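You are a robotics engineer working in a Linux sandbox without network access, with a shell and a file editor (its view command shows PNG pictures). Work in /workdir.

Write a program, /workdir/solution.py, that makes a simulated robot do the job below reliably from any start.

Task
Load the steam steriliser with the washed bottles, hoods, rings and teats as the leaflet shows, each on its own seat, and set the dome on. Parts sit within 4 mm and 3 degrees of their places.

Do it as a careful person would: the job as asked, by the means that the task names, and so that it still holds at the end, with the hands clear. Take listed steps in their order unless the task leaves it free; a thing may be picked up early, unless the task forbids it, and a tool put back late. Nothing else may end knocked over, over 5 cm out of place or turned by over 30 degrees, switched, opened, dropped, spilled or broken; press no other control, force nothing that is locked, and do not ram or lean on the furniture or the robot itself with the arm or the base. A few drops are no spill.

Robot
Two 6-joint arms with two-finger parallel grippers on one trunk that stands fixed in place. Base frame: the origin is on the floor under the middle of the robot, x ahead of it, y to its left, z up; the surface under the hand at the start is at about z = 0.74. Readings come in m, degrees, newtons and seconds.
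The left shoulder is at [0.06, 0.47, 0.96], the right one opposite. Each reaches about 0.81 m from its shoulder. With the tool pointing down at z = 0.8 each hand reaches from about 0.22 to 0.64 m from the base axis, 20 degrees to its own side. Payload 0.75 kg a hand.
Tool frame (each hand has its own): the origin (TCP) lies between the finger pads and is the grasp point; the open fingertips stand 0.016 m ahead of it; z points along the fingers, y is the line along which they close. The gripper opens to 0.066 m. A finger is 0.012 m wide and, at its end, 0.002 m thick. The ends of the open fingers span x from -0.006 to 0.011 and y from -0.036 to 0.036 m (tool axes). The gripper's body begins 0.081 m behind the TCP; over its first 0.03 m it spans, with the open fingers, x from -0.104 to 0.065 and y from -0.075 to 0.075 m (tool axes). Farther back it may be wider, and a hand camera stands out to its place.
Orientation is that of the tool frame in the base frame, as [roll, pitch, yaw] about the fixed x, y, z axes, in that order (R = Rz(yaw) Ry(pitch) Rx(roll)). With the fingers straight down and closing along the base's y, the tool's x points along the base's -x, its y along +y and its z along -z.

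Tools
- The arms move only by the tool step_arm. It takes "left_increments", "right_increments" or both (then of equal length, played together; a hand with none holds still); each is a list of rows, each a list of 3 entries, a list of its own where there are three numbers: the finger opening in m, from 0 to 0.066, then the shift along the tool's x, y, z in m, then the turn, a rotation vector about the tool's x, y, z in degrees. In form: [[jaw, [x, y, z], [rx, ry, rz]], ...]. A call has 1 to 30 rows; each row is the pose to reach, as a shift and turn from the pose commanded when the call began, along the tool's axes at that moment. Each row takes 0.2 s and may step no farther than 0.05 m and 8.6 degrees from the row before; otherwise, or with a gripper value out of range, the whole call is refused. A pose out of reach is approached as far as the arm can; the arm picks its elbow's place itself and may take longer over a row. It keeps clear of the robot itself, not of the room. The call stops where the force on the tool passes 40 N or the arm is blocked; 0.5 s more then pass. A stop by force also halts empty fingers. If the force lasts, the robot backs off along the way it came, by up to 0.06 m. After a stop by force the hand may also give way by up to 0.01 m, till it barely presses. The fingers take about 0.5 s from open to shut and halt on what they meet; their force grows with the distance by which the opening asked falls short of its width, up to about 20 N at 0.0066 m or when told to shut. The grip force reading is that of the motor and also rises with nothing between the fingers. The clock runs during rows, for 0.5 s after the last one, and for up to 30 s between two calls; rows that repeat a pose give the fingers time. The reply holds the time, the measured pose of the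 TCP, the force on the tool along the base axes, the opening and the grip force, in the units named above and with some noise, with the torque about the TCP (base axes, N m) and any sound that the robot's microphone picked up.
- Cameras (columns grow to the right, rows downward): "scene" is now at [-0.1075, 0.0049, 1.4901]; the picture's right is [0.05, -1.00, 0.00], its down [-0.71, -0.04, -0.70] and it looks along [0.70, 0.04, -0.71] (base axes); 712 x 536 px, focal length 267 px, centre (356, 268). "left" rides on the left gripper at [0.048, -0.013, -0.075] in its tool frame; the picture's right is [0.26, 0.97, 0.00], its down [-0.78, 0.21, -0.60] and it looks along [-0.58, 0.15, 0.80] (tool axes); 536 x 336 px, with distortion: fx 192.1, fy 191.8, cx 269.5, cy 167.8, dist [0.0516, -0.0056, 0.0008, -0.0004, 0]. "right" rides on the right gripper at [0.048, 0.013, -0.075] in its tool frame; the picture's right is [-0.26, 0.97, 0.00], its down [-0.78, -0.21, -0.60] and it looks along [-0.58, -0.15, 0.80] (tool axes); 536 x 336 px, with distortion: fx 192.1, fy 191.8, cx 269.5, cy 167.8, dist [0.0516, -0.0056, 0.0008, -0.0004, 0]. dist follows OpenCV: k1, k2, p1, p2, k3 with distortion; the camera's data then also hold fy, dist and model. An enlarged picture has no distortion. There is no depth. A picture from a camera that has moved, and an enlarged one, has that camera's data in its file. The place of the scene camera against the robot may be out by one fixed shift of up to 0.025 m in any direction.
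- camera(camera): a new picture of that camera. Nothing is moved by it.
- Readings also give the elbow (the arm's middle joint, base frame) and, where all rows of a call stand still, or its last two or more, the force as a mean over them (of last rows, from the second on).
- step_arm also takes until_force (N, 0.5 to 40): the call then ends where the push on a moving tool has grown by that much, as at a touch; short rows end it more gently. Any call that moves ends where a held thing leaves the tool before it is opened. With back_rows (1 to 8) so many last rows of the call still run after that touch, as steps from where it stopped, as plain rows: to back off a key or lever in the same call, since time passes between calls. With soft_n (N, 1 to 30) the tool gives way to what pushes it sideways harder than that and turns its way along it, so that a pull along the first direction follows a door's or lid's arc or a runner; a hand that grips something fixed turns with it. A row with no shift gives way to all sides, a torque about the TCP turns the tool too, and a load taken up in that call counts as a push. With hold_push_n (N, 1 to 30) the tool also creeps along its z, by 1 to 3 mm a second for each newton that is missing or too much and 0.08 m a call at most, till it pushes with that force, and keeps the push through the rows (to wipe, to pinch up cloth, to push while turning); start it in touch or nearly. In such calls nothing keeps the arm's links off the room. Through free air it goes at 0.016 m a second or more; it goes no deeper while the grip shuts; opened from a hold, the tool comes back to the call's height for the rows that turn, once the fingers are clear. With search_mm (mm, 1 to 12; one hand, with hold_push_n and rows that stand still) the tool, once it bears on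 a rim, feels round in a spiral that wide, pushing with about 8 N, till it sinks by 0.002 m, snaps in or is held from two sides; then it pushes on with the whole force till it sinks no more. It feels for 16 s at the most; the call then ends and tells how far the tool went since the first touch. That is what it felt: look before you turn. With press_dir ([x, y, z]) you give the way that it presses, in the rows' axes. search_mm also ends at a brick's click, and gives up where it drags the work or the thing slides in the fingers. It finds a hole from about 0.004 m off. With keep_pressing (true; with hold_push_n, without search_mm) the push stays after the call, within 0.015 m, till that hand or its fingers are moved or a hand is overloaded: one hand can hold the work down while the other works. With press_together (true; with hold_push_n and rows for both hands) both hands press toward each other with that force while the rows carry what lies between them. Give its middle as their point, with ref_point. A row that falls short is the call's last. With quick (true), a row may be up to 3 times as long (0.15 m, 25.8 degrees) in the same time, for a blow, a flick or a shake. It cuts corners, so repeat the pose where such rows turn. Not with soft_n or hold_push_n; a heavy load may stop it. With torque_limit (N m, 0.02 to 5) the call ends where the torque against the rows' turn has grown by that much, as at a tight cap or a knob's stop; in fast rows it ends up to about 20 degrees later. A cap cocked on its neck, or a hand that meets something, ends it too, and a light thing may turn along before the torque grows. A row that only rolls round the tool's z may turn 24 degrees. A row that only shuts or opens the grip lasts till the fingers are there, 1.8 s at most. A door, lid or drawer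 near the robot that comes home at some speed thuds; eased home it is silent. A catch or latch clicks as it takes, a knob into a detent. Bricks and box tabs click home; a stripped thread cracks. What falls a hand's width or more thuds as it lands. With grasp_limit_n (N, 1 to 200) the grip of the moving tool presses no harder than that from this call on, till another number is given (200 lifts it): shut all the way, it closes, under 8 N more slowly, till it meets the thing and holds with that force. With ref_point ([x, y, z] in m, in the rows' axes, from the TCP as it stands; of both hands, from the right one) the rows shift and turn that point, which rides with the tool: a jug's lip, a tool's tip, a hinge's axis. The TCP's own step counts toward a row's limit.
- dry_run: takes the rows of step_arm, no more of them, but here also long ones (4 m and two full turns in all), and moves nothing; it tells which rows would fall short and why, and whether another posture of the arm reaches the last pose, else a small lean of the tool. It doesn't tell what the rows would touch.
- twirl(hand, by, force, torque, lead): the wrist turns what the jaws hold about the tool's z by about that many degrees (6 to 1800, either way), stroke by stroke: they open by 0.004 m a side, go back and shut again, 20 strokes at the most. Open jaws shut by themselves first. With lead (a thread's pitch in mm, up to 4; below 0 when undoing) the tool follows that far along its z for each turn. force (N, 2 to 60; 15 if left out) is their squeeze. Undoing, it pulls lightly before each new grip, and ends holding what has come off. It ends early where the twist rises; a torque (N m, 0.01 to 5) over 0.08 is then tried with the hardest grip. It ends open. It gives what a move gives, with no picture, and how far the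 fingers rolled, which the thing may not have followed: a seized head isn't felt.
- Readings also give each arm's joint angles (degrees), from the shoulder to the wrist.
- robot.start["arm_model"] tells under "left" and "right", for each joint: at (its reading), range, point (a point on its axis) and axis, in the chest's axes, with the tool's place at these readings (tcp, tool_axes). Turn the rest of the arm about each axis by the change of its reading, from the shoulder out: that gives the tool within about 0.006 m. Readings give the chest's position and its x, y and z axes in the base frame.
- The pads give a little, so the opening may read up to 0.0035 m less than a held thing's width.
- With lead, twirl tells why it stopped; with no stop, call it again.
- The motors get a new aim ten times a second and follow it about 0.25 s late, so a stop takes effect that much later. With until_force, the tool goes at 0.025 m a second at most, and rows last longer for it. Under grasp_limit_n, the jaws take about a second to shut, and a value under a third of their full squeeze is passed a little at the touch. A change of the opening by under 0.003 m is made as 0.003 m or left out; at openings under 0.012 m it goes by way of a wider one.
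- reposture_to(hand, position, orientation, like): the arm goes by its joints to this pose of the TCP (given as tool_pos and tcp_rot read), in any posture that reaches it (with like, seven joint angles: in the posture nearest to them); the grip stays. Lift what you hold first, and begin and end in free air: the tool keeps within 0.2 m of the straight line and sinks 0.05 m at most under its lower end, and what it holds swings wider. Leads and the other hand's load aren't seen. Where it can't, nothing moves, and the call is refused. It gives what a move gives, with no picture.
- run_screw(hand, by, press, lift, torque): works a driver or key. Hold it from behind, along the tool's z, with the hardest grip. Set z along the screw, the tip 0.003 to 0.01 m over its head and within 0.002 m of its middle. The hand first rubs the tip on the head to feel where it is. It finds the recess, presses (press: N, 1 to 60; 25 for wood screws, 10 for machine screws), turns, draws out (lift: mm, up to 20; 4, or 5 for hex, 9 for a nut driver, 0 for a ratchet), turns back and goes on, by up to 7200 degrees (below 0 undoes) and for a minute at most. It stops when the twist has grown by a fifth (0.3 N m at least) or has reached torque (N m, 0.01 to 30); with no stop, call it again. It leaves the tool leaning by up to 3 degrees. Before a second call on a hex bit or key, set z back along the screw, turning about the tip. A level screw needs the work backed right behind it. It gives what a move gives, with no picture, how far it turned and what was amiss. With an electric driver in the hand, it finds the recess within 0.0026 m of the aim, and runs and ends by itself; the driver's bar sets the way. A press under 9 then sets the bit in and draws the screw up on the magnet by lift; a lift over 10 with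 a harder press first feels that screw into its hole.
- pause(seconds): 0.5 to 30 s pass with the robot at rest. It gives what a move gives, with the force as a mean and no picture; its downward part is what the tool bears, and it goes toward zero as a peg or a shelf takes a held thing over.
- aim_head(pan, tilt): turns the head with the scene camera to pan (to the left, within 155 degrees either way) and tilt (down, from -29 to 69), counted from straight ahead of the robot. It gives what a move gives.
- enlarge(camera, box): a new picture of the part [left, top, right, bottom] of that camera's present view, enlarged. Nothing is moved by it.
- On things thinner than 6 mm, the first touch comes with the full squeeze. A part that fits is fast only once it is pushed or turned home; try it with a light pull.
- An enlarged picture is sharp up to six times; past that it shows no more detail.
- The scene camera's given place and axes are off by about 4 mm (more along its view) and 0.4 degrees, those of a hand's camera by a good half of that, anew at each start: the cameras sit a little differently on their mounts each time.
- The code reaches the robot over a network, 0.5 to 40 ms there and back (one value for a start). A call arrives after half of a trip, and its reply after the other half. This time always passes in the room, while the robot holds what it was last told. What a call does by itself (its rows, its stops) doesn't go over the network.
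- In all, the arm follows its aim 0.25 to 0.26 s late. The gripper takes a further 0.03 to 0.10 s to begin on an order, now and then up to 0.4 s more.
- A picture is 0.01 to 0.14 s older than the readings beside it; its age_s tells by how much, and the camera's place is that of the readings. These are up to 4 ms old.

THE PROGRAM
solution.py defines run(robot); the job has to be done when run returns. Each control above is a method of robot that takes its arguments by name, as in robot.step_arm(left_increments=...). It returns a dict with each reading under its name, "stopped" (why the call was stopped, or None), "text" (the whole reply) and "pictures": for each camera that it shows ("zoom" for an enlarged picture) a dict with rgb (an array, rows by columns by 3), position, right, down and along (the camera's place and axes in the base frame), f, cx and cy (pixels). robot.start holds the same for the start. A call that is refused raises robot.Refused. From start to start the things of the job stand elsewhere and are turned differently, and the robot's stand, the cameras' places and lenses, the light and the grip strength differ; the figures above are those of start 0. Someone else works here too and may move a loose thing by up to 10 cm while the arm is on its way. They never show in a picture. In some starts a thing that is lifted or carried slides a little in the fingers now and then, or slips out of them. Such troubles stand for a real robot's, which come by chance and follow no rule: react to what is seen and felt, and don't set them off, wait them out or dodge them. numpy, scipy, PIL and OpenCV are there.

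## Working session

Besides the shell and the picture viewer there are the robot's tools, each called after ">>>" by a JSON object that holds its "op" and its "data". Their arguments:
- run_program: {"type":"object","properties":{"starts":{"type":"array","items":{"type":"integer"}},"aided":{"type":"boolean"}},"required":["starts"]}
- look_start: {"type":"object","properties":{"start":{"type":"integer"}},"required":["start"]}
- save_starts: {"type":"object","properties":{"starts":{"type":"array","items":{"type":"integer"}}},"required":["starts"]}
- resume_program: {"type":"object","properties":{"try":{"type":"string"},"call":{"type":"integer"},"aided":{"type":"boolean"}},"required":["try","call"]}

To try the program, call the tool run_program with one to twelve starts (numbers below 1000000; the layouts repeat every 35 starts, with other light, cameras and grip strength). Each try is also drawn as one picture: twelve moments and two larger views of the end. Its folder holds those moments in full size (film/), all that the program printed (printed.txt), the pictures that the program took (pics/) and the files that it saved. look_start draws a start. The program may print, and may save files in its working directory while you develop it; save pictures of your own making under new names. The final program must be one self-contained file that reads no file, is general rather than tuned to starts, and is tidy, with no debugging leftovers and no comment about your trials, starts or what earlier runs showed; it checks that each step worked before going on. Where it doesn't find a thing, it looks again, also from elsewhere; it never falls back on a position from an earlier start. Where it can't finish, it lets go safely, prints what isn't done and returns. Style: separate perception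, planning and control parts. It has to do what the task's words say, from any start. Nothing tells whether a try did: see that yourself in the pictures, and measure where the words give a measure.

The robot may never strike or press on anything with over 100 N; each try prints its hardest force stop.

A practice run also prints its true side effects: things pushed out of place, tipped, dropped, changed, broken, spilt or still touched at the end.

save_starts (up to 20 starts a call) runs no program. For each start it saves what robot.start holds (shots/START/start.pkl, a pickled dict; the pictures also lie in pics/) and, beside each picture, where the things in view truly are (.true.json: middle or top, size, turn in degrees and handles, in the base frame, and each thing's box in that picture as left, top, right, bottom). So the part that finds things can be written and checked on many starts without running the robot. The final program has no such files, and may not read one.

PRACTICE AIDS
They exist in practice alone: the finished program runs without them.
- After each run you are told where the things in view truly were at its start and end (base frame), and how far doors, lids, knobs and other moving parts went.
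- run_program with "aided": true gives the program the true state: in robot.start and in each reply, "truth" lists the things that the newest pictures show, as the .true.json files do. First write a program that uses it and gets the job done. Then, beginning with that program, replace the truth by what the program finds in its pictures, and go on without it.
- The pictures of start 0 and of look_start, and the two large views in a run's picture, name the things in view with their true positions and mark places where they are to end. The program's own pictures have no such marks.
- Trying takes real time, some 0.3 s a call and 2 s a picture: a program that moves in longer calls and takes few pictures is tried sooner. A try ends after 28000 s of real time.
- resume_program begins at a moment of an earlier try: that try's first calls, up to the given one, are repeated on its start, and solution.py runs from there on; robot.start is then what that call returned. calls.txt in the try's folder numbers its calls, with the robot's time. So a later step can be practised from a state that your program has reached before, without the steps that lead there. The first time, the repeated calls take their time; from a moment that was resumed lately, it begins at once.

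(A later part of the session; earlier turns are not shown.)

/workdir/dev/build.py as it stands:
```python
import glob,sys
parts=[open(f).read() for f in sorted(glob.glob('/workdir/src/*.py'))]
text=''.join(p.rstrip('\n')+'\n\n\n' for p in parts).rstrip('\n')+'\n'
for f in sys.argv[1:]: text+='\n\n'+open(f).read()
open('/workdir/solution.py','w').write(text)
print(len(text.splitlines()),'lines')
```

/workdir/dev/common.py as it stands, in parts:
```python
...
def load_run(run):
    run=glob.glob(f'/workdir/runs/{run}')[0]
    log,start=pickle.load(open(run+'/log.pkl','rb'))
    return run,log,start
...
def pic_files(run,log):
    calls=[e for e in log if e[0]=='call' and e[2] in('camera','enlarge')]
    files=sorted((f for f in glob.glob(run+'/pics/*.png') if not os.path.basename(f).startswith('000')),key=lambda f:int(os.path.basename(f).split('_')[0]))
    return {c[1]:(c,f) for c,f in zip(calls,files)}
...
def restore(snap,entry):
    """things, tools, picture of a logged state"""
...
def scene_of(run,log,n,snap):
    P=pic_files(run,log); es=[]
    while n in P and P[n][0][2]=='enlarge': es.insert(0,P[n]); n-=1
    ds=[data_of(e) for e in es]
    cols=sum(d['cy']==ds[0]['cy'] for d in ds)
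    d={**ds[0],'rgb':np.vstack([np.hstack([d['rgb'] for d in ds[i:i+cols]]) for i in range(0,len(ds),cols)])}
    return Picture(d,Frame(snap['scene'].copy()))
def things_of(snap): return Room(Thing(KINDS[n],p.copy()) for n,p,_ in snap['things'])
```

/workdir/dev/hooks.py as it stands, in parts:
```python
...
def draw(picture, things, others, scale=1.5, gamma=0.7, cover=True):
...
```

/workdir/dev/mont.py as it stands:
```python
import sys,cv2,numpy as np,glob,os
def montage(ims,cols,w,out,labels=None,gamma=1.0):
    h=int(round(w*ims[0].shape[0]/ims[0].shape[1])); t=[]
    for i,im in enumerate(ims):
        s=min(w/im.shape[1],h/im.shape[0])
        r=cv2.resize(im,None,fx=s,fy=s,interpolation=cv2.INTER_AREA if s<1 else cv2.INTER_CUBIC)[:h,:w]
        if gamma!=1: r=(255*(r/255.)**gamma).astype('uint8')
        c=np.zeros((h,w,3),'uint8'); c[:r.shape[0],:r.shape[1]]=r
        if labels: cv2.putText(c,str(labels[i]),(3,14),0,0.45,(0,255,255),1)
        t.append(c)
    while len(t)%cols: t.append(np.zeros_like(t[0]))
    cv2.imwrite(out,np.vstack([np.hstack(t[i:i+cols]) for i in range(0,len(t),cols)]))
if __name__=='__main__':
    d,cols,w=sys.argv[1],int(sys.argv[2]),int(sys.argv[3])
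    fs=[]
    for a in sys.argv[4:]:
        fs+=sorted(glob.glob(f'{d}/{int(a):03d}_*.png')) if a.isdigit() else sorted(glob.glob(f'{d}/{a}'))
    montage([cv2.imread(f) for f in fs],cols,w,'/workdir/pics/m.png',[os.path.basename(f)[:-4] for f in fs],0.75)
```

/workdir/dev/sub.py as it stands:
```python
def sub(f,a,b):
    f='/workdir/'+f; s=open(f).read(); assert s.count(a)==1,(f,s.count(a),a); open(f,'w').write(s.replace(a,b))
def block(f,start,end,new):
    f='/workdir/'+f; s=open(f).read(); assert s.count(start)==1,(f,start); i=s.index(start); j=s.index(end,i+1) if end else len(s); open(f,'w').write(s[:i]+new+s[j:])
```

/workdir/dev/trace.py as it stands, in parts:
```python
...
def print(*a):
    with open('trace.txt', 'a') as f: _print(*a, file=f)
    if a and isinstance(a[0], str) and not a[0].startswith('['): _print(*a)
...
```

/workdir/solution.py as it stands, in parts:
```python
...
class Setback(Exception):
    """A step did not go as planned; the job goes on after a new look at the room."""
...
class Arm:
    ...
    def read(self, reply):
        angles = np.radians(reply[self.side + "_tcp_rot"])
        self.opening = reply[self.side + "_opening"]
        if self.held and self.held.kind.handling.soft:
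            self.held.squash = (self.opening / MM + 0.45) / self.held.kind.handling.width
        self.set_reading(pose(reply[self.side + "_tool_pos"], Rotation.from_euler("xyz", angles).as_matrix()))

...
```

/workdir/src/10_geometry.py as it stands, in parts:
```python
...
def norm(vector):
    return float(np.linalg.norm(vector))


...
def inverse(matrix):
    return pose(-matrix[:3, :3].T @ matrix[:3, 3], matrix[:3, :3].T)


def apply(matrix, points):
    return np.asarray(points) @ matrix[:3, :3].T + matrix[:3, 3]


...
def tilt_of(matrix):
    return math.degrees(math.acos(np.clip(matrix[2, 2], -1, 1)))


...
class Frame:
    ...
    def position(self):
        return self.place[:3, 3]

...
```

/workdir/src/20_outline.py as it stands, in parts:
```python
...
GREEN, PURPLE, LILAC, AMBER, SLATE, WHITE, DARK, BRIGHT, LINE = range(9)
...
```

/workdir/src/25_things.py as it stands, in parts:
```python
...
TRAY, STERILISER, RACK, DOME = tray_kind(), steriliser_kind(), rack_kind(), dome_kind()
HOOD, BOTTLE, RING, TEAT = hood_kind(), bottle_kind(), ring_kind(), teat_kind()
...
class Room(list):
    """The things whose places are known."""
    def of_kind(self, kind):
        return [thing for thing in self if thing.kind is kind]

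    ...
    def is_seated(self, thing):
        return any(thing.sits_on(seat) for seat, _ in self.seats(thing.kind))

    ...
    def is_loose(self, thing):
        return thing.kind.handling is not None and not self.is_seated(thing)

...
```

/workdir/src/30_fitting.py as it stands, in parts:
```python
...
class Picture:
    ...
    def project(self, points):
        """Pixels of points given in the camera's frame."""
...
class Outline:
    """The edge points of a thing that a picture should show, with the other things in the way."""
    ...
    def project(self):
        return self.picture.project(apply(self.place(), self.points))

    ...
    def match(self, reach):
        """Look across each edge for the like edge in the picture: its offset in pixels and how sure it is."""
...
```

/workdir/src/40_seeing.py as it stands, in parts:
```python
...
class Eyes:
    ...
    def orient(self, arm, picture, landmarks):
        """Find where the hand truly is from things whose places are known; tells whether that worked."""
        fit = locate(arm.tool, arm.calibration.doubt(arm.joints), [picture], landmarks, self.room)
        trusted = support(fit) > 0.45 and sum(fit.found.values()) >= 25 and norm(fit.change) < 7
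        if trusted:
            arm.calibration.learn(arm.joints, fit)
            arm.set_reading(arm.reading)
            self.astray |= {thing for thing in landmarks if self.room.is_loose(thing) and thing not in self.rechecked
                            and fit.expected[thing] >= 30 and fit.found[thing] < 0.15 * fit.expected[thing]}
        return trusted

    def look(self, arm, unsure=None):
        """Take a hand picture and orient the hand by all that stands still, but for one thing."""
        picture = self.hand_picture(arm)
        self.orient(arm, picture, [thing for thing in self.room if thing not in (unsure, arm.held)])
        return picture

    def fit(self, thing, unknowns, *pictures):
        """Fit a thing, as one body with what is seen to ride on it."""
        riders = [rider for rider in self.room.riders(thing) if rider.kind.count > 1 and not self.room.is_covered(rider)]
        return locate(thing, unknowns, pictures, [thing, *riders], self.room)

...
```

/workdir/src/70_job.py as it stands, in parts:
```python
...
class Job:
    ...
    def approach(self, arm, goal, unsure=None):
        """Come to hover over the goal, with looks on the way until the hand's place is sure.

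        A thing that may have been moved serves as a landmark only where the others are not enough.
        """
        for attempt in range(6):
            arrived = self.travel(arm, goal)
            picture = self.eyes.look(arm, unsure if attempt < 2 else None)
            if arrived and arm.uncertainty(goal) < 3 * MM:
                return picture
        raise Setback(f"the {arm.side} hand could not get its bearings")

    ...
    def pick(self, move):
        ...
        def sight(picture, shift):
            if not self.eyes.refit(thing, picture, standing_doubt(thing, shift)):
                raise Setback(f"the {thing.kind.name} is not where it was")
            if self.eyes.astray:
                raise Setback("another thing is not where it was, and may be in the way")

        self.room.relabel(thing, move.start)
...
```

View /workdir/pics/m1.png

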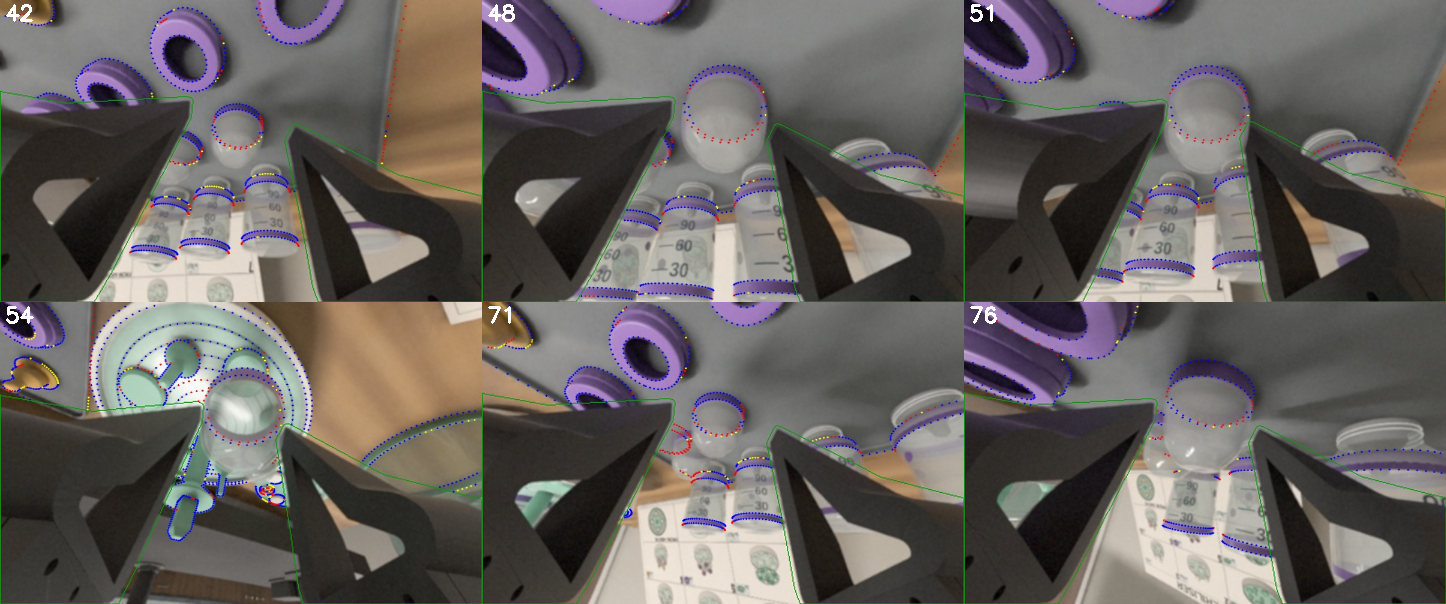

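```bash
cd /workdir && python3 - <<'E'
exec(open('/workdir/dev/sub.py').read())
f='src/70_job.py'
sub(f,"""            if self.eyes.astray:
                raise Setback("another thing is not where it was, and may be in the way")
""","")
sub(f,"""            picture = self.eyes.look(arm, unsure if attempt < 2 else None)
""","""            picture = self.eyes.look(arm, unsure if attempt < 2 else None)
            if self.eyes.astray and not arm.held:
                raise Setback("a loose thing is not where it was, and may be in the way")
""")
sub('src/40_seeing.py',"fit.expected[thing] >= 30 and fit.found[thing] < 0.15","fit.expected[thing] >= 20 and fit.found[thing] < 0.15")
E
python3 dev/build.py dev/hooks.py dev/trace.py && python3 -c "import ast;ast.parse(open('solution.py').read())"
cat > dev/ev.sh <<'E'
for d in runs/$1_start*; do echo "== $d"; grep -E "SETBACK|SLID|REPLANNED|LOWER|NOTE|END|Traceback|ASKEW" $d/trace.txt | cut -c1-${2:-170}; done
E
df -h /workdir | tail -1; du -sh runs
```

```text
1788 lines
/dev/vda        252G  4.3G   77G   6% /
2.9G	runs
```

>>> {"op": "run_program", "data": {"starts": [19,35,40,43,46,48]}}

```text
start 19: the program ran to its end; ended at 748 s after 643 calls; force stops 0; side effects: none; picture: runs/023_start19/film.png
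truly, at the start (base frame, m): steam steriliser middle [0.426, 0.15, 0.832], turned -90.0 degrees; purple washed hood middle [0.461, 0.569, 0.767], turned 12.0 degrees; purple washed ring middle [0.394, 0.561, 0.754], turned -92.0 degrees; purple washed bottle middle [0.548, 0.482, 0.79], turned 88.0 degrees; amber teat middle [0.326, 0.563, 0.765], turned -92.0 degrees; purple washed hood middle [0.466, 0.485, 0.767], turned -92.0 degrees; purple washed ring middle [0.392, 0.487, 0.754], turned -92.0 degrees; amber teat middle [0.324, 0.489, 0.765], turned -92.0 degrees; purple washed bottle middle [0.55, 0.556, 0.79], turned 88.0 degrees; purple washed bottle middle [0.545, 0.408, 0.79], turned 88.0 degrees; purple washed hood middle [0.463, 0.411, 0.767], turned -92.0 degrees; purple washed ring middle [0.389, 0.413, 0.754], turned -92.0 degrees; upper rack middle [0.336, -0.077, 0.762], turned -89.0 degrees; amber teat middle [0.321, 0.415, 0.765], turned -92.0 degrees; purple washed bottle middle [0.543, 0.334, 0.79], turned 88.0 degrees; purple washed hood middle [0.461, 0.337, 0.767], turned -92.0 degrees
truly, at the end (base frame, m): steam steriliser middle [0.426, 0.15, 0.832], turned -90.0 degrees; purple washed hood middle [0.356, 0.15, 0.823], turned -38.0 degrees; purple washed ring middle [0.427, 0.213, 0.912], turned -102.0 degrees; purple washed bottle middle [0.374, 0.2, 0.846], turned 68.0 degrees; amber teat middle [0.381, 0.196, 0.925], turned -93.0 degrees; purple washed ring middle [0.489, 0.15, 0.912], turned -93.0 degrees; amber teat middle [0.471, 0.104, 0.925], turned -63.0 degrees; purple washed bottle middle [0.374, 0.099, 0.846], turned 48.0 degrees; purple washed hood middle [0.425, 0.079, 0.823], turned 18.0 degrees; purple washed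 ring middle [0.426, 0.087, 0.912], turned -82.0 degrees; upper rack middle [0.426, 0.15, 0.921], turned -91.0 degrees; amber teat middle [0.471, 0.196, 0.925], turned -122.0 degrees; steriliser dome middle [0.426, 0.149, 0.893], turned -74.0 degrees; purple washed ring middle [0.364, 0.151, 0.912], turned -102.0 degrees; amber teat middle [0.38, 0.105, 0.925], turned -112.0 degrees; drying tray middle [0.434, 0.449, 0.757], turned -92.0 degrees
Setback: a loose thing is not where it was, and may be in the way.
The steriliser is loaded and its dome is on.
END [643 747s] real 819

start 35: the program ran to its end; ended at 827 s after 709 calls; force stops 0; side effects: none; picture: runs/023_start35/film.png
truly, at the start (base frame, m): steam steriliser middle [0.476, 0.05, 0.832], turned -90.0 degrees; purple washed hood middle [0.512, 0.467, 0.767], turned -86.0 degrees; purple washed ring middle [0.438, 0.462, 0.754], turned -86.0 degrees; purple washed bottle middle [0.599, 0.399, 0.79], turned 94.0 degrees; amber teat middle [0.37, 0.457, 0.765], turned -86.0 degrees; purple washed hood middle [0.517, 0.393, 0.767], turned -86.0 degrees; purple washed ring middle [0.443, 0.388, 0.754], turned -86.0 degrees; amber teat middle [0.375, 0.384, 0.765], turned -86.0 degrees; purple washed bottle middle [0.594, 0.473, 0.79], turned 94.0 degrees; purple washed bottle middle [0.604, 0.325, 0.79], turned 94.0 degrees; purple washed hood middle [0.522, 0.319, 0.767], turned -86.0 degrees; purple washed ring middle [0.448, 0.314, 0.754], turned -86.0 degrees; upper rack middle [0.396, -0.185, 0.762], turned -90.0 degrees; amber teat middle [0.38, 0.31, 0.765], turned -86.0 degrees; purple washed bottle middle [0.609, 0.251, 0.79], turned 94.0 degrees; purple washed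 hood middle [0.527, 0.245, 0.767], turned -86.0 degrees
truly, at the end (base frame, m): steam steriliser middle [0.476, 0.05, 0.832], turned -90.0 degrees; purple washed hood middle [0.477, -0.022, 0.823], turned -6.0 degrees; purple washed ring middle [0.478, 0.112, 0.912], turned -177.0 degrees; purple washed bottle middle [0.425, 0.0, 0.846], turned 124.0 degrees; amber teat middle [0.431, 0.097, 0.925], turned -58.0 degrees; purple washed ring middle [0.414, 0.052, 0.912], turned -97.0 degrees; amber teat middle [0.519, 0.004, 0.925], turned -126.0 degrees; purple washed bottle middle [0.526, -0.001, 0.846], turned 105.0 degrees; purple washed hood middle [0.405, 0.05, 0.823], turned -36.0 degrees; purple washed ring middle [0.538, 0.048, 0.912], turned -78.0 degrees; upper rack middle [0.476, 0.05, 0.921], turned -92.0 degrees; amber teat middle [0.427, 0.006, 0.925], turned -144.0 degrees; purple washed bottle middle [0.425, 0.099, 0.846], turned 84.0 degrees; purple washed hood middle [0.477, 0.122, 0.823], turned -126.0 degrees; steriliser dome middle [0.476, 0.049, 0.893], turned -60.0 degrees; purple washed ring middle [0.473, -0.013, 0.912], turned 11.0 degrees
Setback: a loose thing is not where it was, and may be in the way.
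The steriliser is loaded and its dome is on.
END [709 826s] real 910

start 40: the program ran to its end; ended at 833 s after 691 calls; force stops 0; side effects: none; picture: runs/023_start40/film.png
truly, at the start (base frame, m): steam steriliser middle [0.476, 0.1, 0.832], turned -90.0 degrees; purple washed hood middle [0.506, 0.507, 0.767], turned -90.0 degrees; purple washed ring middle [0.432, 0.507, 0.754], turned -90.0 degrees; purple washed bottle middle [0.588, 0.434, 0.79], turned 90.0 degrees; amber teat middle [0.364, 0.507, 0.765], turned -90.0 degrees; purple washed hood middle [0.506, 0.433, 0.767], turned -90.0 degrees; purple washed ring middle [0.432, 0.433, 0.754], turned -90.0 degrees; amber teat middle [0.364, 0.433, 0.765], turned -90.0 degrees; purple washed bottle middle [0.588, 0.508, 0.79], turned 90.0 degrees; purple washed bottle middle [0.588, 0.36, 0.79], turned 90.0 degrees; purple washed hood middle [0.506, 0.359, 0.767], turned -90.0 degrees; purple washed ring middle [0.432, 0.359, 0.754], turned -90.0 degrees; upper rack middle [0.39, -0.14, 0.762], turned -89.0 degrees; amber teat middle [0.364, 0.359, 0.765], turned -90.0 degrees; purple washed bottle middle [0.589, 0.286, 0.79], turned 90.0 degrees; purple washed hood middle [0.507, 0.285, 0.767], turned -90.0 degrees
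truly, at the end (base frame, m): steam steriliser middle [0.476, 0.1, 0.832], turned -90.0 degrees; purple washed ring middle [0.414, 0.101, 0.912], turned -171.0 degrees; amber teat middle [0.43, 0.147, 0.925], turned -64.0 degrees; purple washed hood middle [0.476, 0.029, 0.823], turned -47.0 degrees; purple washed ring middle [0.477, 0.164, 0.912], turned -162.0 degrees; amber teat middle [0.522, 0.145, 0.925], turned -91.0 degrees; purple washed bottle middle [0.425, 0.049, 0.846], turned 128.0 degrees; purple washed ring middle [0.538, 0.1, 0.912], turned -82.0 degrees; upper rack middle [0.476, 0.1, 0.921], turned -91.0 degrees; amber teat middle [0.522, 0.053, 0.925], turned -132.0 degrees; purple washed bottle middle [0.426, 0.15, 0.846], turned 89.0 degrees; purple washed hood middle [0.405, 0.101, 0.823], turned -100.0 degrees; steriliser dome middle [0.476, 0.101, 0.893], turned -94.0 degrees; purple washed ring middle [0.475, 0.037, 0.912], turned 34.0 degrees; amber teat middle [0.428, 0.056, 0.925], turned -100.0 degrees; drying tray middle [0.477, 0.397, 0.757], turned -90.0 degrees
Setback: a loose thing is not where it was, and may be in the way.
Setback: a loose thing is not where it was, and may be in the way.
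The steriliser is loaded and its dome is on.
END [691 833s] real 908

start 43: the program ran to its end; ended at 729 s after 635 calls; force stops 0; side effects: none; picture: runs/023_start43/film.png
truly, at the start (base frame, m): steam steriliser middle [0.426, 0.15, 0.832], turned -90.0 degrees; purple washed hood middle [0.461, 0.556, 0.767], turned -91.0 degrees; purple washed ring middle [0.382, 0.575, 0.754], turned -126.0 degrees; purple washed bottle middle [0.542, 0.481, 0.79], turned 89.0 degrees; amber teat middle [0.319, 0.557, 0.765], turned -91.0 degrees; purple washed hood middle [0.46, 0.482, 0.767], turned -91.0 degrees; purple washed ring middle [0.386, 0.482, 0.754], turned -91.0 degrees; amber teat middle [0.318, 0.483, 0.765], turned -91.0 degrees; purple washed bottle middle [0.543, 0.555, 0.79], turned 89.0 degrees; purple washed bottle middle [0.541, 0.407, 0.79], turned 89.0 degrees; purple washed hood middle [0.459, 0.408, 0.767], turned -91.0 degrees; purple washed ring middle [0.385, 0.408, 0.754], turned -91.0 degrees; upper rack middle [0.346, -0.085, 0.762], turned -90.0 degrees; amber teat middle [0.317, 0.409, 0.765], turned -91.0 degrees; purple washed bottle middle [0.541, 0.333, 0.79], turned 89.0 degrees; purple washed hood middle [0.459, 0.334, 0.767], turned -91.0 degrees
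truly, at the end (base frame, m): steam steriliser middle [0.426, 0.15, 0.832], turned -90.0 degrees; purple washed ring middle [0.363, 0.151, 0.912], turned 13.0 degrees; purple washed bottle middle [0.375, 0.1, 0.846], turned 139.0 degrees; amber teat middle [0.38, 0.195, 0.925], turned -90.0 degrees; purple washed hood middle [0.427, 0.079, 0.823], turned 19.0 degrees; purple washed ring middle [0.489, 0.15, 0.912], turned -101.0 degrees; amber teat middle [0.473, 0.105, 0.925], turned -63.0 degrees; purple washed bottle middle [0.375, 0.201, 0.846], turned 78.0 degrees; purple washed ring middle [0.427, 0.089, 0.912], turned -91.0 degrees; upper rack middle [0.426, 0.151, 0.921], turned -90.0 degrees; amber teat middle [0.472, 0.197, 0.925], turned -121.0 degrees; purple washed hood middle [0.356, 0.151, 0.823], turned -41.0 degrees; steriliser dome middle [0.427, 0.15, 0.893], turned -73.0 degrees; purple washed ring middle [0.426, 0.214, 0.912], turned -90.0 degrees; amber teat middle [0.379, 0.105, 0.925], turned -112.0 degrees; drying tray middle [0.43, 0.445, 0.757], turned -91.0 degrees
Setback: a loose thing is not where it was, and may be in the way.
The steriliser is loaded and its dome is on.
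END [635 729s] real 820

start 46: the program ran to its end; ended at 725 s after 590 calls; force stops 0; side effects: none; picture: runs/023_start46/film.png
truly, at the start (base frame, m): steam steriliser middle [0.476, 0.05, 0.832], turned -90.0 degrees; purple washed hood middle [0.511, 0.466, 0.767], turned -90.0 degrees; purple washed ring middle [0.437, 0.466, 0.754], turned -90.0 degrees; purple washed bottle middle [0.593, 0.392, 0.79], turned 90.0 degrees; amber teat middle [0.369, 0.466, 0.765], turned -90.0 degrees; purple washed hood middle [0.511, 0.392, 0.767], turned -90.0 degrees; purple washed ring middle [0.437, 0.392, 0.754], turned -90.0 degrees; amber teat middle [0.369, 0.392, 0.765], turned -90.0 degrees; purple washed bottle middle [0.593, 0.466, 0.79], turned 90.0 degrees; purple washed bottle middle [0.593, 0.318, 0.79], turned 90.0 degrees; purple washed hood middle [0.511, 0.318, 0.767], turned -90.0 degrees; purple washed ring middle [0.437, 0.318, 0.754], turned -90.0 degrees; upper rack middle [0.389, -0.183, 0.762], turned -91.0 degrees; amber teat middle [0.369, 0.318, 0.765], turned -90.0 degrees; purple washed bottle middle [0.593, 0.244, 0.79], turned 90.0 degrees; purple washed hood middle [0.511, 0.244, 0.767], turned -90.0 degrees
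truly, at the end (base frame, m): steam steriliser middle [0.476, 0.05, 0.832], turned -90.0 degrees; purple washed ring middle [0.413, 0.051, 0.912], turned 179.0 degrees; amber teat middle [0.43, 0.097, 0.925], turned -61.0 degrees; purple washed hood middle [0.476, -0.021, 0.823], turned -48.0 degrees; purple washed ring middle [0.476, 0.112, 0.912], turned -90.0 degrees; amber teat middle [0.521, 0.095, 0.925], turned -151.0 degrees; purple washed bottle middle [0.525, 0.0, 0.846], turned 101.0 degrees; purple washed bottle middle [0.426, -0.001, 0.846], turned 121.0 degrees; purple washed ring middle [0.473, -0.013, 0.912], turned 17.0 degrees; upper rack middle [0.475, 0.05, 0.921], turned -91.0 degrees; amber teat middle [0.521, 0.002, 0.925], turned -171.0 degrees; purple washed bottle middle [0.425, 0.101, 0.846], turned 90.0 degrees; purple washed hood middle [0.406, 0.051, 0.823], turned -32.0 degrees; steriliser dome middle [0.477, 0.05, 0.893], turned -59.0 degrees; purple washed ring middle [0.538, 0.048, 0.912], turned -77.0 degrees; amber teat middle [0.428, 0.005, 0.925], turned -91.0 degrees
Setback: a loose thing is not where it was, and may be in the way.
The steriliser is loaded and its dome is on.
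END [590 725s] real 785

start 48: the program ran to its end; ended at 799 s after 642 calls; force stops 0; side effects: none; picture: runs/023_start48/film.png
truly, at the start (base frame, m): steam steriliser middle [0.476, 0.1, 0.832], turned -90.0 degrees; purple washed hood middle [0.511, 0.516, 0.767], turned -90.0 degrees; purple washed ring middle [0.437, 0.516, 0.754], turned -90.0 degrees; purple washed bottle middle [0.593, 0.442, 0.79], turned 90.0 degrees; amber teat middle [0.369, 0.516, 0.765], turned -90.0 degrees; purple washed hood middle [0.511, 0.442, 0.767], turned -90.0 degrees; purple washed ring middle [0.437, 0.442, 0.754], turned -90.0 degrees; amber teat middle [0.369, 0.442, 0.765], turned -90.0 degrees; purple washed bottle middle [0.593, 0.516, 0.79], turned 90.0 degrees; purple washed bottle middle [0.593, 0.368, 0.79], turned 90.0 degrees; purple washed hood middle [0.511, 0.368, 0.767], turned -90.0 degrees; purple washed ring middle [0.437, 0.368, 0.754], turned -90.0 degrees; upper rack middle [0.396, -0.135, 0.762], turned -90.0 degrees; amber teat middle [0.369, 0.368, 0.765], turned -90.0 degrees; purple washed bottle middle [0.593, 0.294, 0.79], turned 90.0 degrees; purple washed hood middle [0.511, 0.294, 0.767], turned -90.0 degrees
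truly, at the end (base frame, m): steam steriliser middle [0.476, 0.1, 0.832], turned -90.0 degrees; purple washed ring middle [0.413, 0.102, 0.912], turned -172.0 degrees; amber teat middle [0.428, 0.056, 0.925], turned -131.0 degrees; purple washed hood middle [0.477, 0.029, 0.823], turned -50.0 degrees; purple washed ring middle [0.478, 0.163, 0.912], turned -91.0 degrees; amber teat middle [0.523, 0.146, 0.925], turned -101.0 degrees; purple washed bottle middle [0.426, 0.048, 0.846], turned 129.0 degrees; purple washed ring middle [0.474, 0.037, 0.912], turned 22.0 degrees; upper rack middle [0.476, 0.101, 0.921], turned -91.0 degrees; amber teat middle [0.522, 0.054, 0.925], turned -90.0 degrees; purple washed bottle middle [0.425, 0.152, 0.846], turned 90.0 degrees; purple washed hood middle [0.404, 0.1, 0.823], turned -40.0 degrees; steriliser dome middle [0.476, 0.101, 0.893], turned -76.0 degrees; purple washed ring middle [0.539, 0.097, 0.912], turned -86.0 degrees; amber teat middle [0.431, 0.147, 0.925], turned -31.0 degrees; drying tray middle [0.481, 0.405, 0.757], turned -90.0 degrees
Setback: a loose thing is not where it was, and may be in the way.
Setback: a loose thing is not where it was, and may be in the way.
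Setback: a loose thing is not where it was, and may be in the way.
The steriliser is loaded and its dome is on.
END [642 799s] real 852
```

```bash
cd /workdir && bash dev/ev.sh 023 150; for d in runs/023_*; do echo $d; grep -B3 "SETBACK" $d/trace.txt | cut -c1-140; grep -c GONE $d/trace.txt; done
```

```text
== runs/023_start19
[154 198s] SETBACK a loose thing is not where it was, and may be in the way
[167 203s] SURVEY 20 ste 0.87/0.86 0.0|tra 0.83/0.82 0.1|dom 0.97/0.97 0.0|rac 0.79/0.79 0.0|rin 0.95/0.95 0.0|rin 0.93/0.93 0.0|rin 0.93/0.93 0.0|rin
[278 327s] SURVEY 20 ste 0.83/0.83 0.1|tra 0.83/0.83 0.4|dom 0.97/0.97 0.0|rac 0.79/0.79 0.0|rin 0.94/0.94 0.2|rin 0.94/0.94 0.1|rin 0.93/0.93 0.2|rin
END [643 747s] real 819
== runs/023_start35
[291 361s] SETBACK a loose thing is not where it was, and may be in the way
[528 644s]   inhand teat True SLID sup 0.67 chi 0.8 (-0.5 0.3 -0.1 -0.1 -0.2 0.0) sup 0.82 chi 0.7 (-2.4 0.8 1.7 -0.5 -2.2 0.5) n 63 sq 0.829
[664 790s] LOWER FAILED
[667 793s] PUT dome REPLANNED grip error (-2.9 -0.7 0.4 5.9 -0.5 3.7)
END [709 826s] real 910
== runs/023_start40
[34 57s] SETBACK a loose thing is not where it was, and may be in the way
[422 535s] SETBACK a loose thing is not where it was, and may be in the way
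END [691 833s] real 908
== runs/023_start43
[151 190s] SETBACK a loose thing is not where it was, and may be in the way
END [635 729s] real 820
== runs/023_start46
[12 21s] SETBACK a loose thing is not where it was, and may be in the way
[104 146s]   inhand hood True SLID sup 0.50 chi 2.2 (-1.6 0.5 0.0 -0.2 -0.4 0.1) sup 0.83 chi 0.5 (-1.3 0.4 -0.5 0.1 1.9 -0.1) n 42 sq 1.000
END [590 725s] real 785
== runs/023_start48
[79 119s] SETBACK a loose thing is not where it was, and may be in the way
[252 331s] SETBACK a loose thing is not where it was, and may be in the way
[366 473s] SETBACK a loose thing is not where it was, and may be in the way
END [642 799s] real 852
runs/023_start19
[152 192s] PICK bottle left tilt 0 yaws 50 10 (0.556 0.563 0.744) -> (0.482 0.208 0.800)
[153 198s]   travel l True sigma 1.4 left (-1.3 3.1 -1.4 0.6 0.4 -0.3)
[154 198s]   orient l True sup 0.65 n 177 chi 0.5 (-0.3 0.5 0.3 -0.0 0.0 0.0) sd (0.4 0.5 0.4 0.2 0.1 0.1)
[154 198s] SETBACK a loose thing is not where it was, and may be in the way
0
runs/023_start35
[289 356s] PICK rack right tilt 44 yaws 90 90 (0.387 -0.184 0.740) -> (0.467 0.052 0.898)
[290 361s]   travel r True sigma 7.9 left (2.5 -7.9 -31.4 -0.2 0.4 -1.3)
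[291 361s]   orient r True sup 0.69 n 541 chi 0.9 (2.7 2.1 -2.1 0.1 -0.0 -0.4) sd (0.3 0.2 0.4 0.1 0.1 0.1)
[291 361s] SETBACK a loose thing is not where it was, and may be in the way
1
runs/023_start40
[32 50s] PICK hood left tilt 50 yaws -40 -0 (0.503 0.434 0.744) -> (0.471 0.029 0.800)
[33 57s]   travel l True sigma 4.0 left (4.2 1.2 -2.4 0.7 -0.4 0.1)
[34 57s]   orient l True sup 0.76 n 410 chi 0.5 (0.3 1.0 0.5 0.1 -0.2 0.0) sd (0.1 0.1 0.2 0.1 0.1 0.1)
[34 57s] SETBACK a loose thing is not where it was, and may be in the way
--
[420 533s]   refit teat   True sup 0.89 n 89 chi 0.4 (0.1 1.1 0.2 0.0 0.0 0.0) sd (0.5 0.4 0.6)
[421 535s]   travel l True sigma 1.0 left (-0.6 4.3 -24.6 0.5 0.2 0.0)
[422 535s]   orient l True sup 0.77 n 91 chi 2.5 (1.4 -0.4 -1.1 0.2 -0.1 -0.2) sd (0.2 0.2 0.4 0.1 0.1 0.1)
[422 535s] SETBACK a loose thing is not where it was, and may be in the way
1
runs/023_start43
[149 188s]   refit bottle   True sup 0.71 n 65 chi 0.2 (0.4 0.3 0.1 0.0 0.0 0.0) sd (0.4 0.4 0.7)
[150 190s]   travel l True sigma 1.0 left (-1.2 1.3 -30.9 0.0 0.1 -0.0)
[151 190s]   orient l True sup 0.49 n 59 chi 0.3 (-0.2 0.0 0.1 0.0 -0.0 0.0) sd (0.5 0.5 0.4 0.2 0.2 0.2)
[151 190s] SETBACK a loose thing is not where it was, and may be in the way
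0
runs/023_start46
[10 10s] PICK hood left tilt 56 yaws -80 -90 (0.507 0.482 0.744) -> (0.544 0.066 0.800)
[11 21s]   travel l True sigma 29.7 left (-1.5 4.8 -104.4 0.1 -0.2 0.5)
[12 21s]   orient l True sup 0.62 n 1205 chi 0.7 (-4.7 16.0 -0.9 0.2 0.8 1.0) sd (0.4 0.2 0.2 0.0 0.1 0.0)
[12 21s] SETBACK a loose thing is not where it was, and may be in the way
0
runs/023_start48
[77 115s] PICK hood left tilt 30 yaws -50 -0 (0.504 0.292 0.744) -> (0.396 0.098 0.800)
[78 119s]   travel l True sigma 1.1 left (0.1 1.1 -5.2 0.3 -0.3 -0.1)
[79 119s]   orient l True sup 0.78 n 300 chi 0.7 (-0.0 0.2 0.3 0.0 -0.0 -0.1) sd (0.2 0.2 0.2 0.1 0.1 0.1)
[79 119s] SETBACK a loose thing is not where it was, and may be in the way
--
[250 327s] PICK rack right tilt 56 yaws 90 90 (0.387 -0.136 0.740) -> (0.468 0.098 0.898)
[251 331s]   travel r True sigma 7.1 left (5.8 -10.0 -32.2 -0.5 0.3 -1.7)
[252 331s]   orient r True sup 0.73 n 618 chi 1.0 (-4.6 0.7 -0.4 0.1 0.8 -0.0) sd (0.3 0.2 0.4 0.1 0.1 0.0)
[252 331s] SETBACK a loose thing is not where it was, and may be in the way
--
[364 466s] PICK ring left tilt 10 yaws -40 -41 (0.430 0.440 0.744) -> (0.468 0.162 0.902)
[365 473s]   travel l True sigma 1.3 left (2.6 2.5 -8.3 0.7 -0.1 -0.5)
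[366 473s]   orient l True sup 0.62 n 238 chi 2.5 (-0.1 -0.4 -0.3 0.0 -0.4 0.4) sd (0.2 0.2 0.2 0.1 0.1 0.1)
[366 473s] SETBACK a loose thing is not where it was, and may be in the way
0
```

```bash
cd /workdir && cat > dev/n1.py <<'E'
exec(open('/workdir/dev/common.py').read())
tiles=[]
for name in sys.argv[1:]:
    run,log,start=load_run(name); P=pic_files(run,log); rows=[]
    for e in log:
        if e[0]=='state' and e[2]=='orient' and e[1] in P and P[e[1]][0][2]=='camera':
            things,tools,pic=restore(e[3],P[e[1]]); room=Room(things); side=P[e[1]][0][3]['camera']
            for t in things:
                if t.kind.handling and not room.is_seated(t) and t.parent is None:
                    d=norm(t.position[:2]-tools[side].position[:2])
                    o=Outline(pic,t,things); k=o.kinds!=LILAC
                    if k.sum()>=20:
                        off,sure=o.match(2); s=((sure>.4)&(abs(off)<1.2))[k].mean()
                        if s<.2:
                            off,sure=o.match(4); rows.append((e[1],t.kind.name,s,((sure>.4)&(abs(off)<3.5))[k].mean(),int(k.sum()),d,'H' if any(p for _,_,p in e[3]['things']) else ''))
    print(name,' | '.join('@%d %s %.2f %.2f n%d d%.2f%s'%r for r in rows[:16]))
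E
python3 dev/n1.py 023_start19 023_start35 023_start40 023_start43 023_start46 023_start48; grep -h "ASKEW\|GONE" runs/023_*/trace.txt | tr '|' '\n' | grep -B1 "ASKEW\|GONE"
```

```text
023_start19 @154 bottle 0.13 0.41 n71 d0.04 | @169 bottle 0.11 0.35 n72 d0.05 | @171 bottle 0.00 0.00 n27 d0.07 | @174 bottle 0.07 0.07 n27 d0.08 | @177 bottle 0.00 0.00 n34 d0.08H | @235 bottle 0.12 0.63 n84 d0.00 | @238 bottle 0.18 0.71 n83 d0.00
023_start35 @291 teat 0.10 0.43 n42 d0.54 | @302 teat 0.17 0.61 n46 d0.54 | @304 teat 0.00 0.23 n22 d0.50 | @304 teat 0.15 0.87 n53 d0.57 | @308 rack 0.19 0.63 n411 d0.01
023_start40 @27 rack 0.10 0.57 n58 d0.29H | @93 rack 0.16 0.56 n25 d0.33H | @422 teat 0.10 0.95 n21 d0.08 | @422 teat 0.11 0.81 n97 d0.01 | @435 teat 0.00 1.00 n20 d0.08 | @435 teat 0.11 0.82 n98 d0.01
023_start43 @151 bottle 0.00 0.00 n30 d0.08 | @168 bottle 0.03 0.03 n29 d0.08 | @175 bottle 0.00 0.00 n30 d0.08H | @230 bottle 0.17 0.62 n84 d0.00 | @234 bottle 0.17 0.59 n83 d0.00
023_start46 @12 rack 0.10 0.28 n40 d0.72 | @39 rack 0.18 0.93 n44 d0.29H
023_start48 @74 rack 0.09 0.26 n23 d0.32H | @252 teat 0.14 0.43 n56 d0.47 | @263 teat 0.09 0.36 n53 d0.48 | @265 teat 0.12 0.35 n51 d0.43 | @269 rack 0.18 0.49 n441 d0.01 | @366 teat 0.03 0.89 n36 d0.11
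bot* 0.85/0.84 0.5
hoo* 0.76/0.95 0.9 ASKEW (0.9 0.0 2.4 0.0)
--
bot* 0.82/0.81 0.3
hoo* 0.76/0.95 1.1 ASKEW (1.1 0.2 2.4 0.0)
--
tea 0.00/0.00 0.0
GONE
--
hoo 0.00/0.00 0.4
GONE
```

```bash
cd /workdir && grep -E "REST hood|PICK hood" runs/023_start19/trace.txt | cut -c1-150; grep SURVEY runs/023_start19/trace.txt | grep -o "^\[[0-9]* \|hoo.*" | cut -c1-200; cat > dev/t.py <<'E'
exec(open('/workdir/dev/common.py').read())
run,log,start=load_run('023_start19')
tiles=[]
for n in (167,278):
    st=[e for e in log if e[0]=='state' and e[1]==n and e[2]=='survey'][0][3]; room=things_of(st); pic=scene_of(run,log,n,st)
    S=room.of_kind(STERILISER)[0]; c=pic.project(apply(inverse(pic.camera.place),S.position+[0,0,.07])).astype(int)
    k=4; im=draw(pic,room.of_kind(HOOD),room,k); tiles.append(im[(c[1]-90)*k:(c[1]+90)*k,(c[0]-100)*k:(c[0]+100)*k][:,:])
    print([(t.position.round(4),round(tilt_of(t.place),1)) for t in room.of_kind(HOOD)])
P=pic_files(run,log); low=[]
for n in (154,171):
    st=[e for e in log if e[0]=='state' and e[1]==n and e[2]=='orient'][0][3]; things,tools,pic=restore(st,P[n]); low.append(cv2.resize(draw(pic,things,things),(800,502)))
cv2.imwrite('/workdir/pics/m1.png',np.vstack([np.hstack(tiles),np.hstack(low)]))
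E
python3 dev/t.py
```

```text
[14 9s] PICK hood left tilt 10 yaws -40 -160 (0.472 0.492 0.744) -> (0.503 0.157 0.800)
[40 50s] REST hood  level 0.63 askew 0.63 n 38 (0.8 0.1 0.0 0.0) askew (0.9 0.0 0.4 0.0) sd 1.3
[41 52s] PICK hood left tilt 20 yaws -40 70 (0.469 0.418 0.744) -> (0.432 0.086 0.800)
[63 85s] REST hood  level 0.71 askew 0.79 n 42 (1.1 0.1 0.1 0.0) askew (1.4 0.5 2.1 0.0) sd 1.4
[64 87s] PICK hood left tilt 37 yaws -50 -90 (0.467 0.344 0.744) -> (0.432 0.229 0.800)
[85 114s] REST hood  level 0.69 askew 0.67 n 42 (0.2 0.1 0.0 0.0) askew (0.7 0.2 1.3 0.0) sd 0.8
[86 115s] PICK hood left tilt 30 yaws 50 0 (0.466 0.576 0.744) -> (0.361 0.157 0.800)
[112 150s] REST hood  level 0.74 askew 0.74 n 42 (1.1 0.4 0.2 0.0) askew (1.1 0.3 1.7 0.0) sd 1.2
[14 
[126 
hoo* 0.81/0.81 0.2|hoo* 0.78/0.78 0.2|hoo* 0.79/0.79 0.2|hoo* 0.83/0.83 0.1
[167 
hoo* 0.76/0.95 0.9 ASKEW (0.9 0.0 2.4 0.0)|hoo* 0.78/0.78 0.1|hoo* 0.81/0.79 0.1|hoo* 0.83/0.83 0.0
[278 
hoo* 0.76/0.95 1.1 ASKEW (1.1 0.2 2.4 0.0)|hoo* 0.78/0.80 0.3|hoo* 0.81/0.81 0.3|hoo* 0.00/0.00 0.0
[319 
[421 
[529 
[643 
[(array([0.5044, 0.1574, 0.8002]), 0.0), (array([0.3618, 0.1569, 0.8002]), 0.0), (array([0.4308, 0.0859, 0.8002]), 0.0), (array([0.4319, 0.2286, 0.8002]), 0.0)]
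[(array([0.5048, 0.1575, 0.8002]), 0.0), (array([0.3618, 0.1569, 0.8002]), 0.0), (array([0.4312, 0.086 , 0.8002]), 0.0), (array([0.4322, 0.2287, 0.8002]), 0.0)]
```

View /workdir/pics/m1.png

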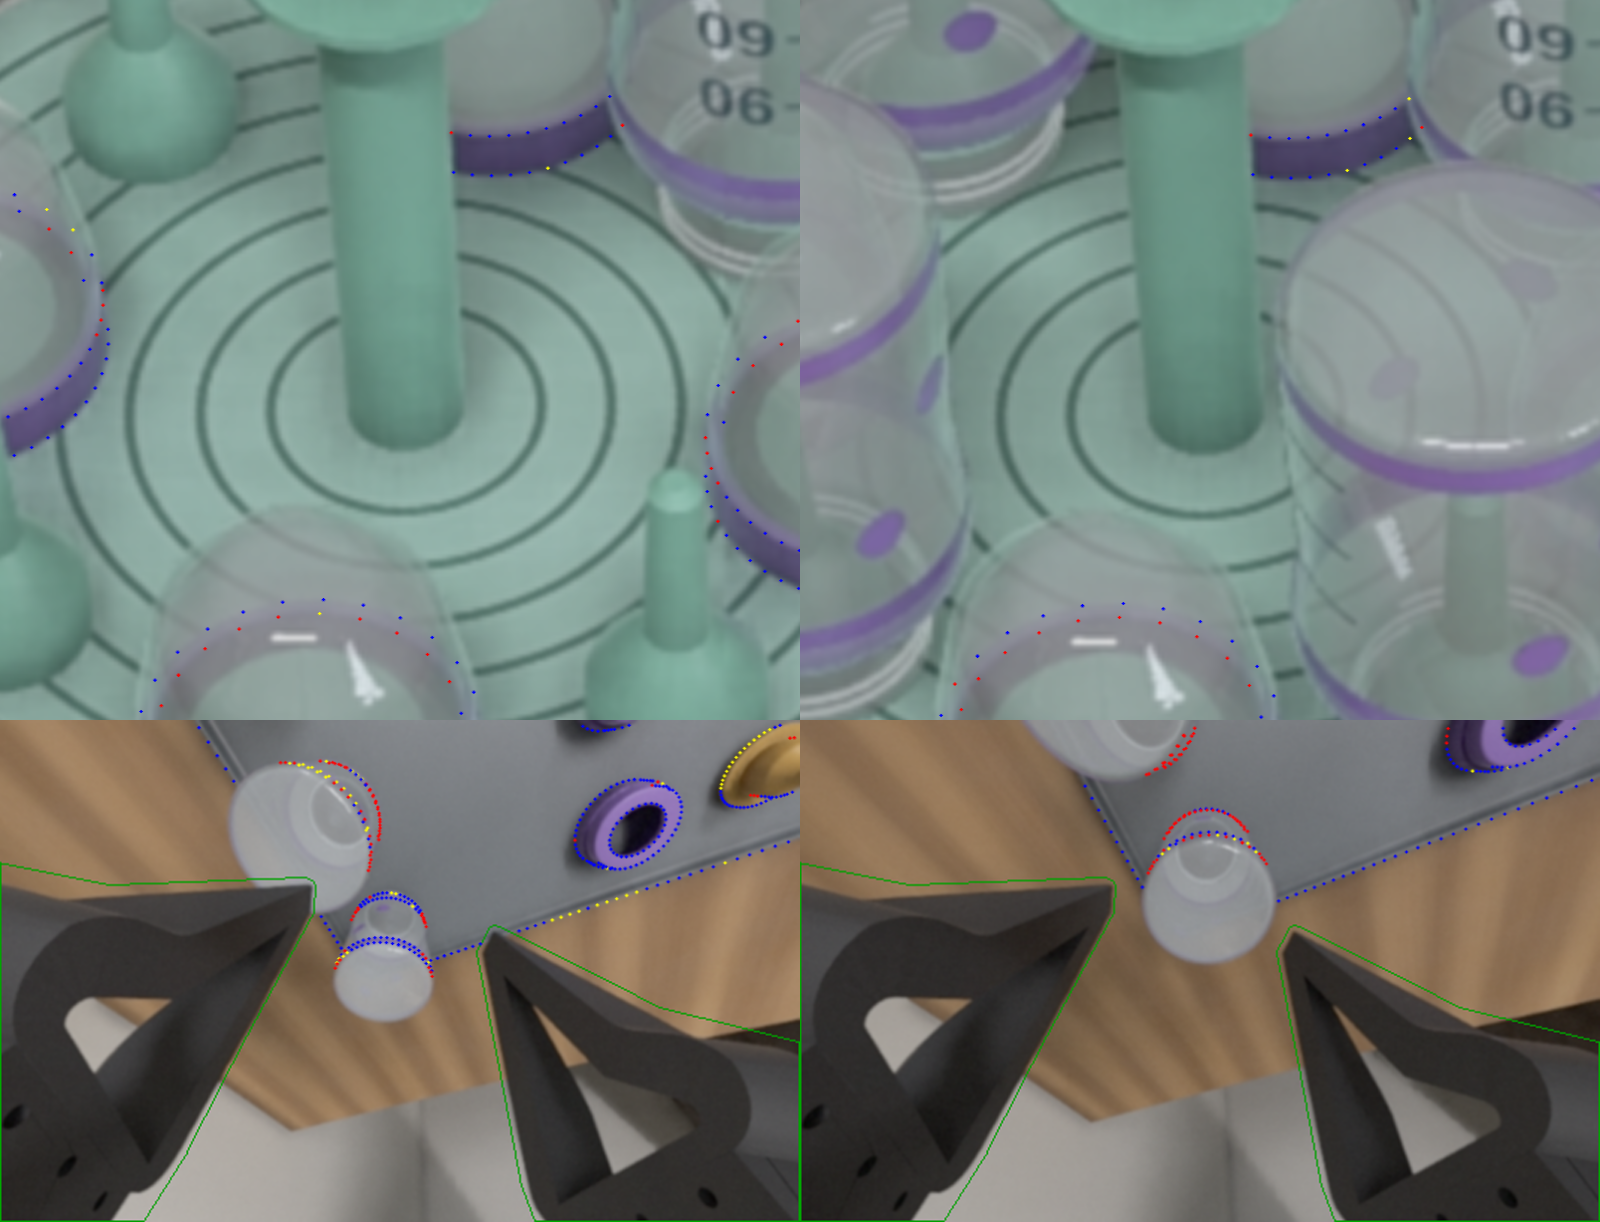

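```bash
cd /workdir && cat > dev/n1.py <<'E'
exec(open('/workdir/dev/common.py').read())
for name in sys.argv[1:]:
    run,log,start=load_run(name); P=pic_files(run,log); rows=[]
    for e in log:
        if e[0]=='state' and e[2]=='orient' and e[1] in P and P[e[1]][0][2]=='camera':
            things,tools,pic=restore(e[3],P[e[1]]); room=Room(things); side=P[e[1]][0][3]['camera']
            for t in things:
                d=norm(t.position-tools[side].position)
                if room.is_loose(t) and t.parent is None and d<.25:
                    o=Outline(pic,t,things)
                    if len(o)>=20:
                        s=np.mean(o.match(4)[1]>.4)
                        if s<.36: rows.append((e[1],t.kind.name,s,len(o),d,'H' if any(p for _,_,p in e[3]['things']) else ''))
    print(name,' | '.join('@%d %s %.2f n%d d%.2f%s'%r for r in rows[:14]))
E
python3 dev/n1.py 021_start12 022_start18 023_start19 023_start35 023_start40 023_start43 023_start46 023_start48
```

```text
021_start12 @279 teat 0.14 n99 d0.10 | @281 teat 0.00 n74 d0.09 | @284 teat 0.02 n61 d0.07 | @288 teat 0.00 n69 d0.08H | @301 teat 0.01 n96 d0.12 | @303 teat 0.00 n25 d0.11 | @306 teat 0.00 n20 d0.10 | @310 teat 0.00 n25 d0.11H | @325 teat 0.00 n52 d0.11 | @332 teat 0.02 n44 d0.11H
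022_start18 @71 hood 0.33 n42 d0.14 | @73 hood 0.11 n71 d0.11
023_start19 @171 bottle 0.00 n27 d0.14 | @174 bottle 0.07 n27 d0.12 | @177 bottle 0.00 n34 d0.16H
023_start35 
023_start40 
023_start43 @151 bottle 0.00 n30 d0.14 | @168 bottle 0.03 n29 d0.14 | @172 bottle 0.32 n25 d0.12 | @175 bottle 0.00 n30 d0.17H
023_start46 
023_start48 
```

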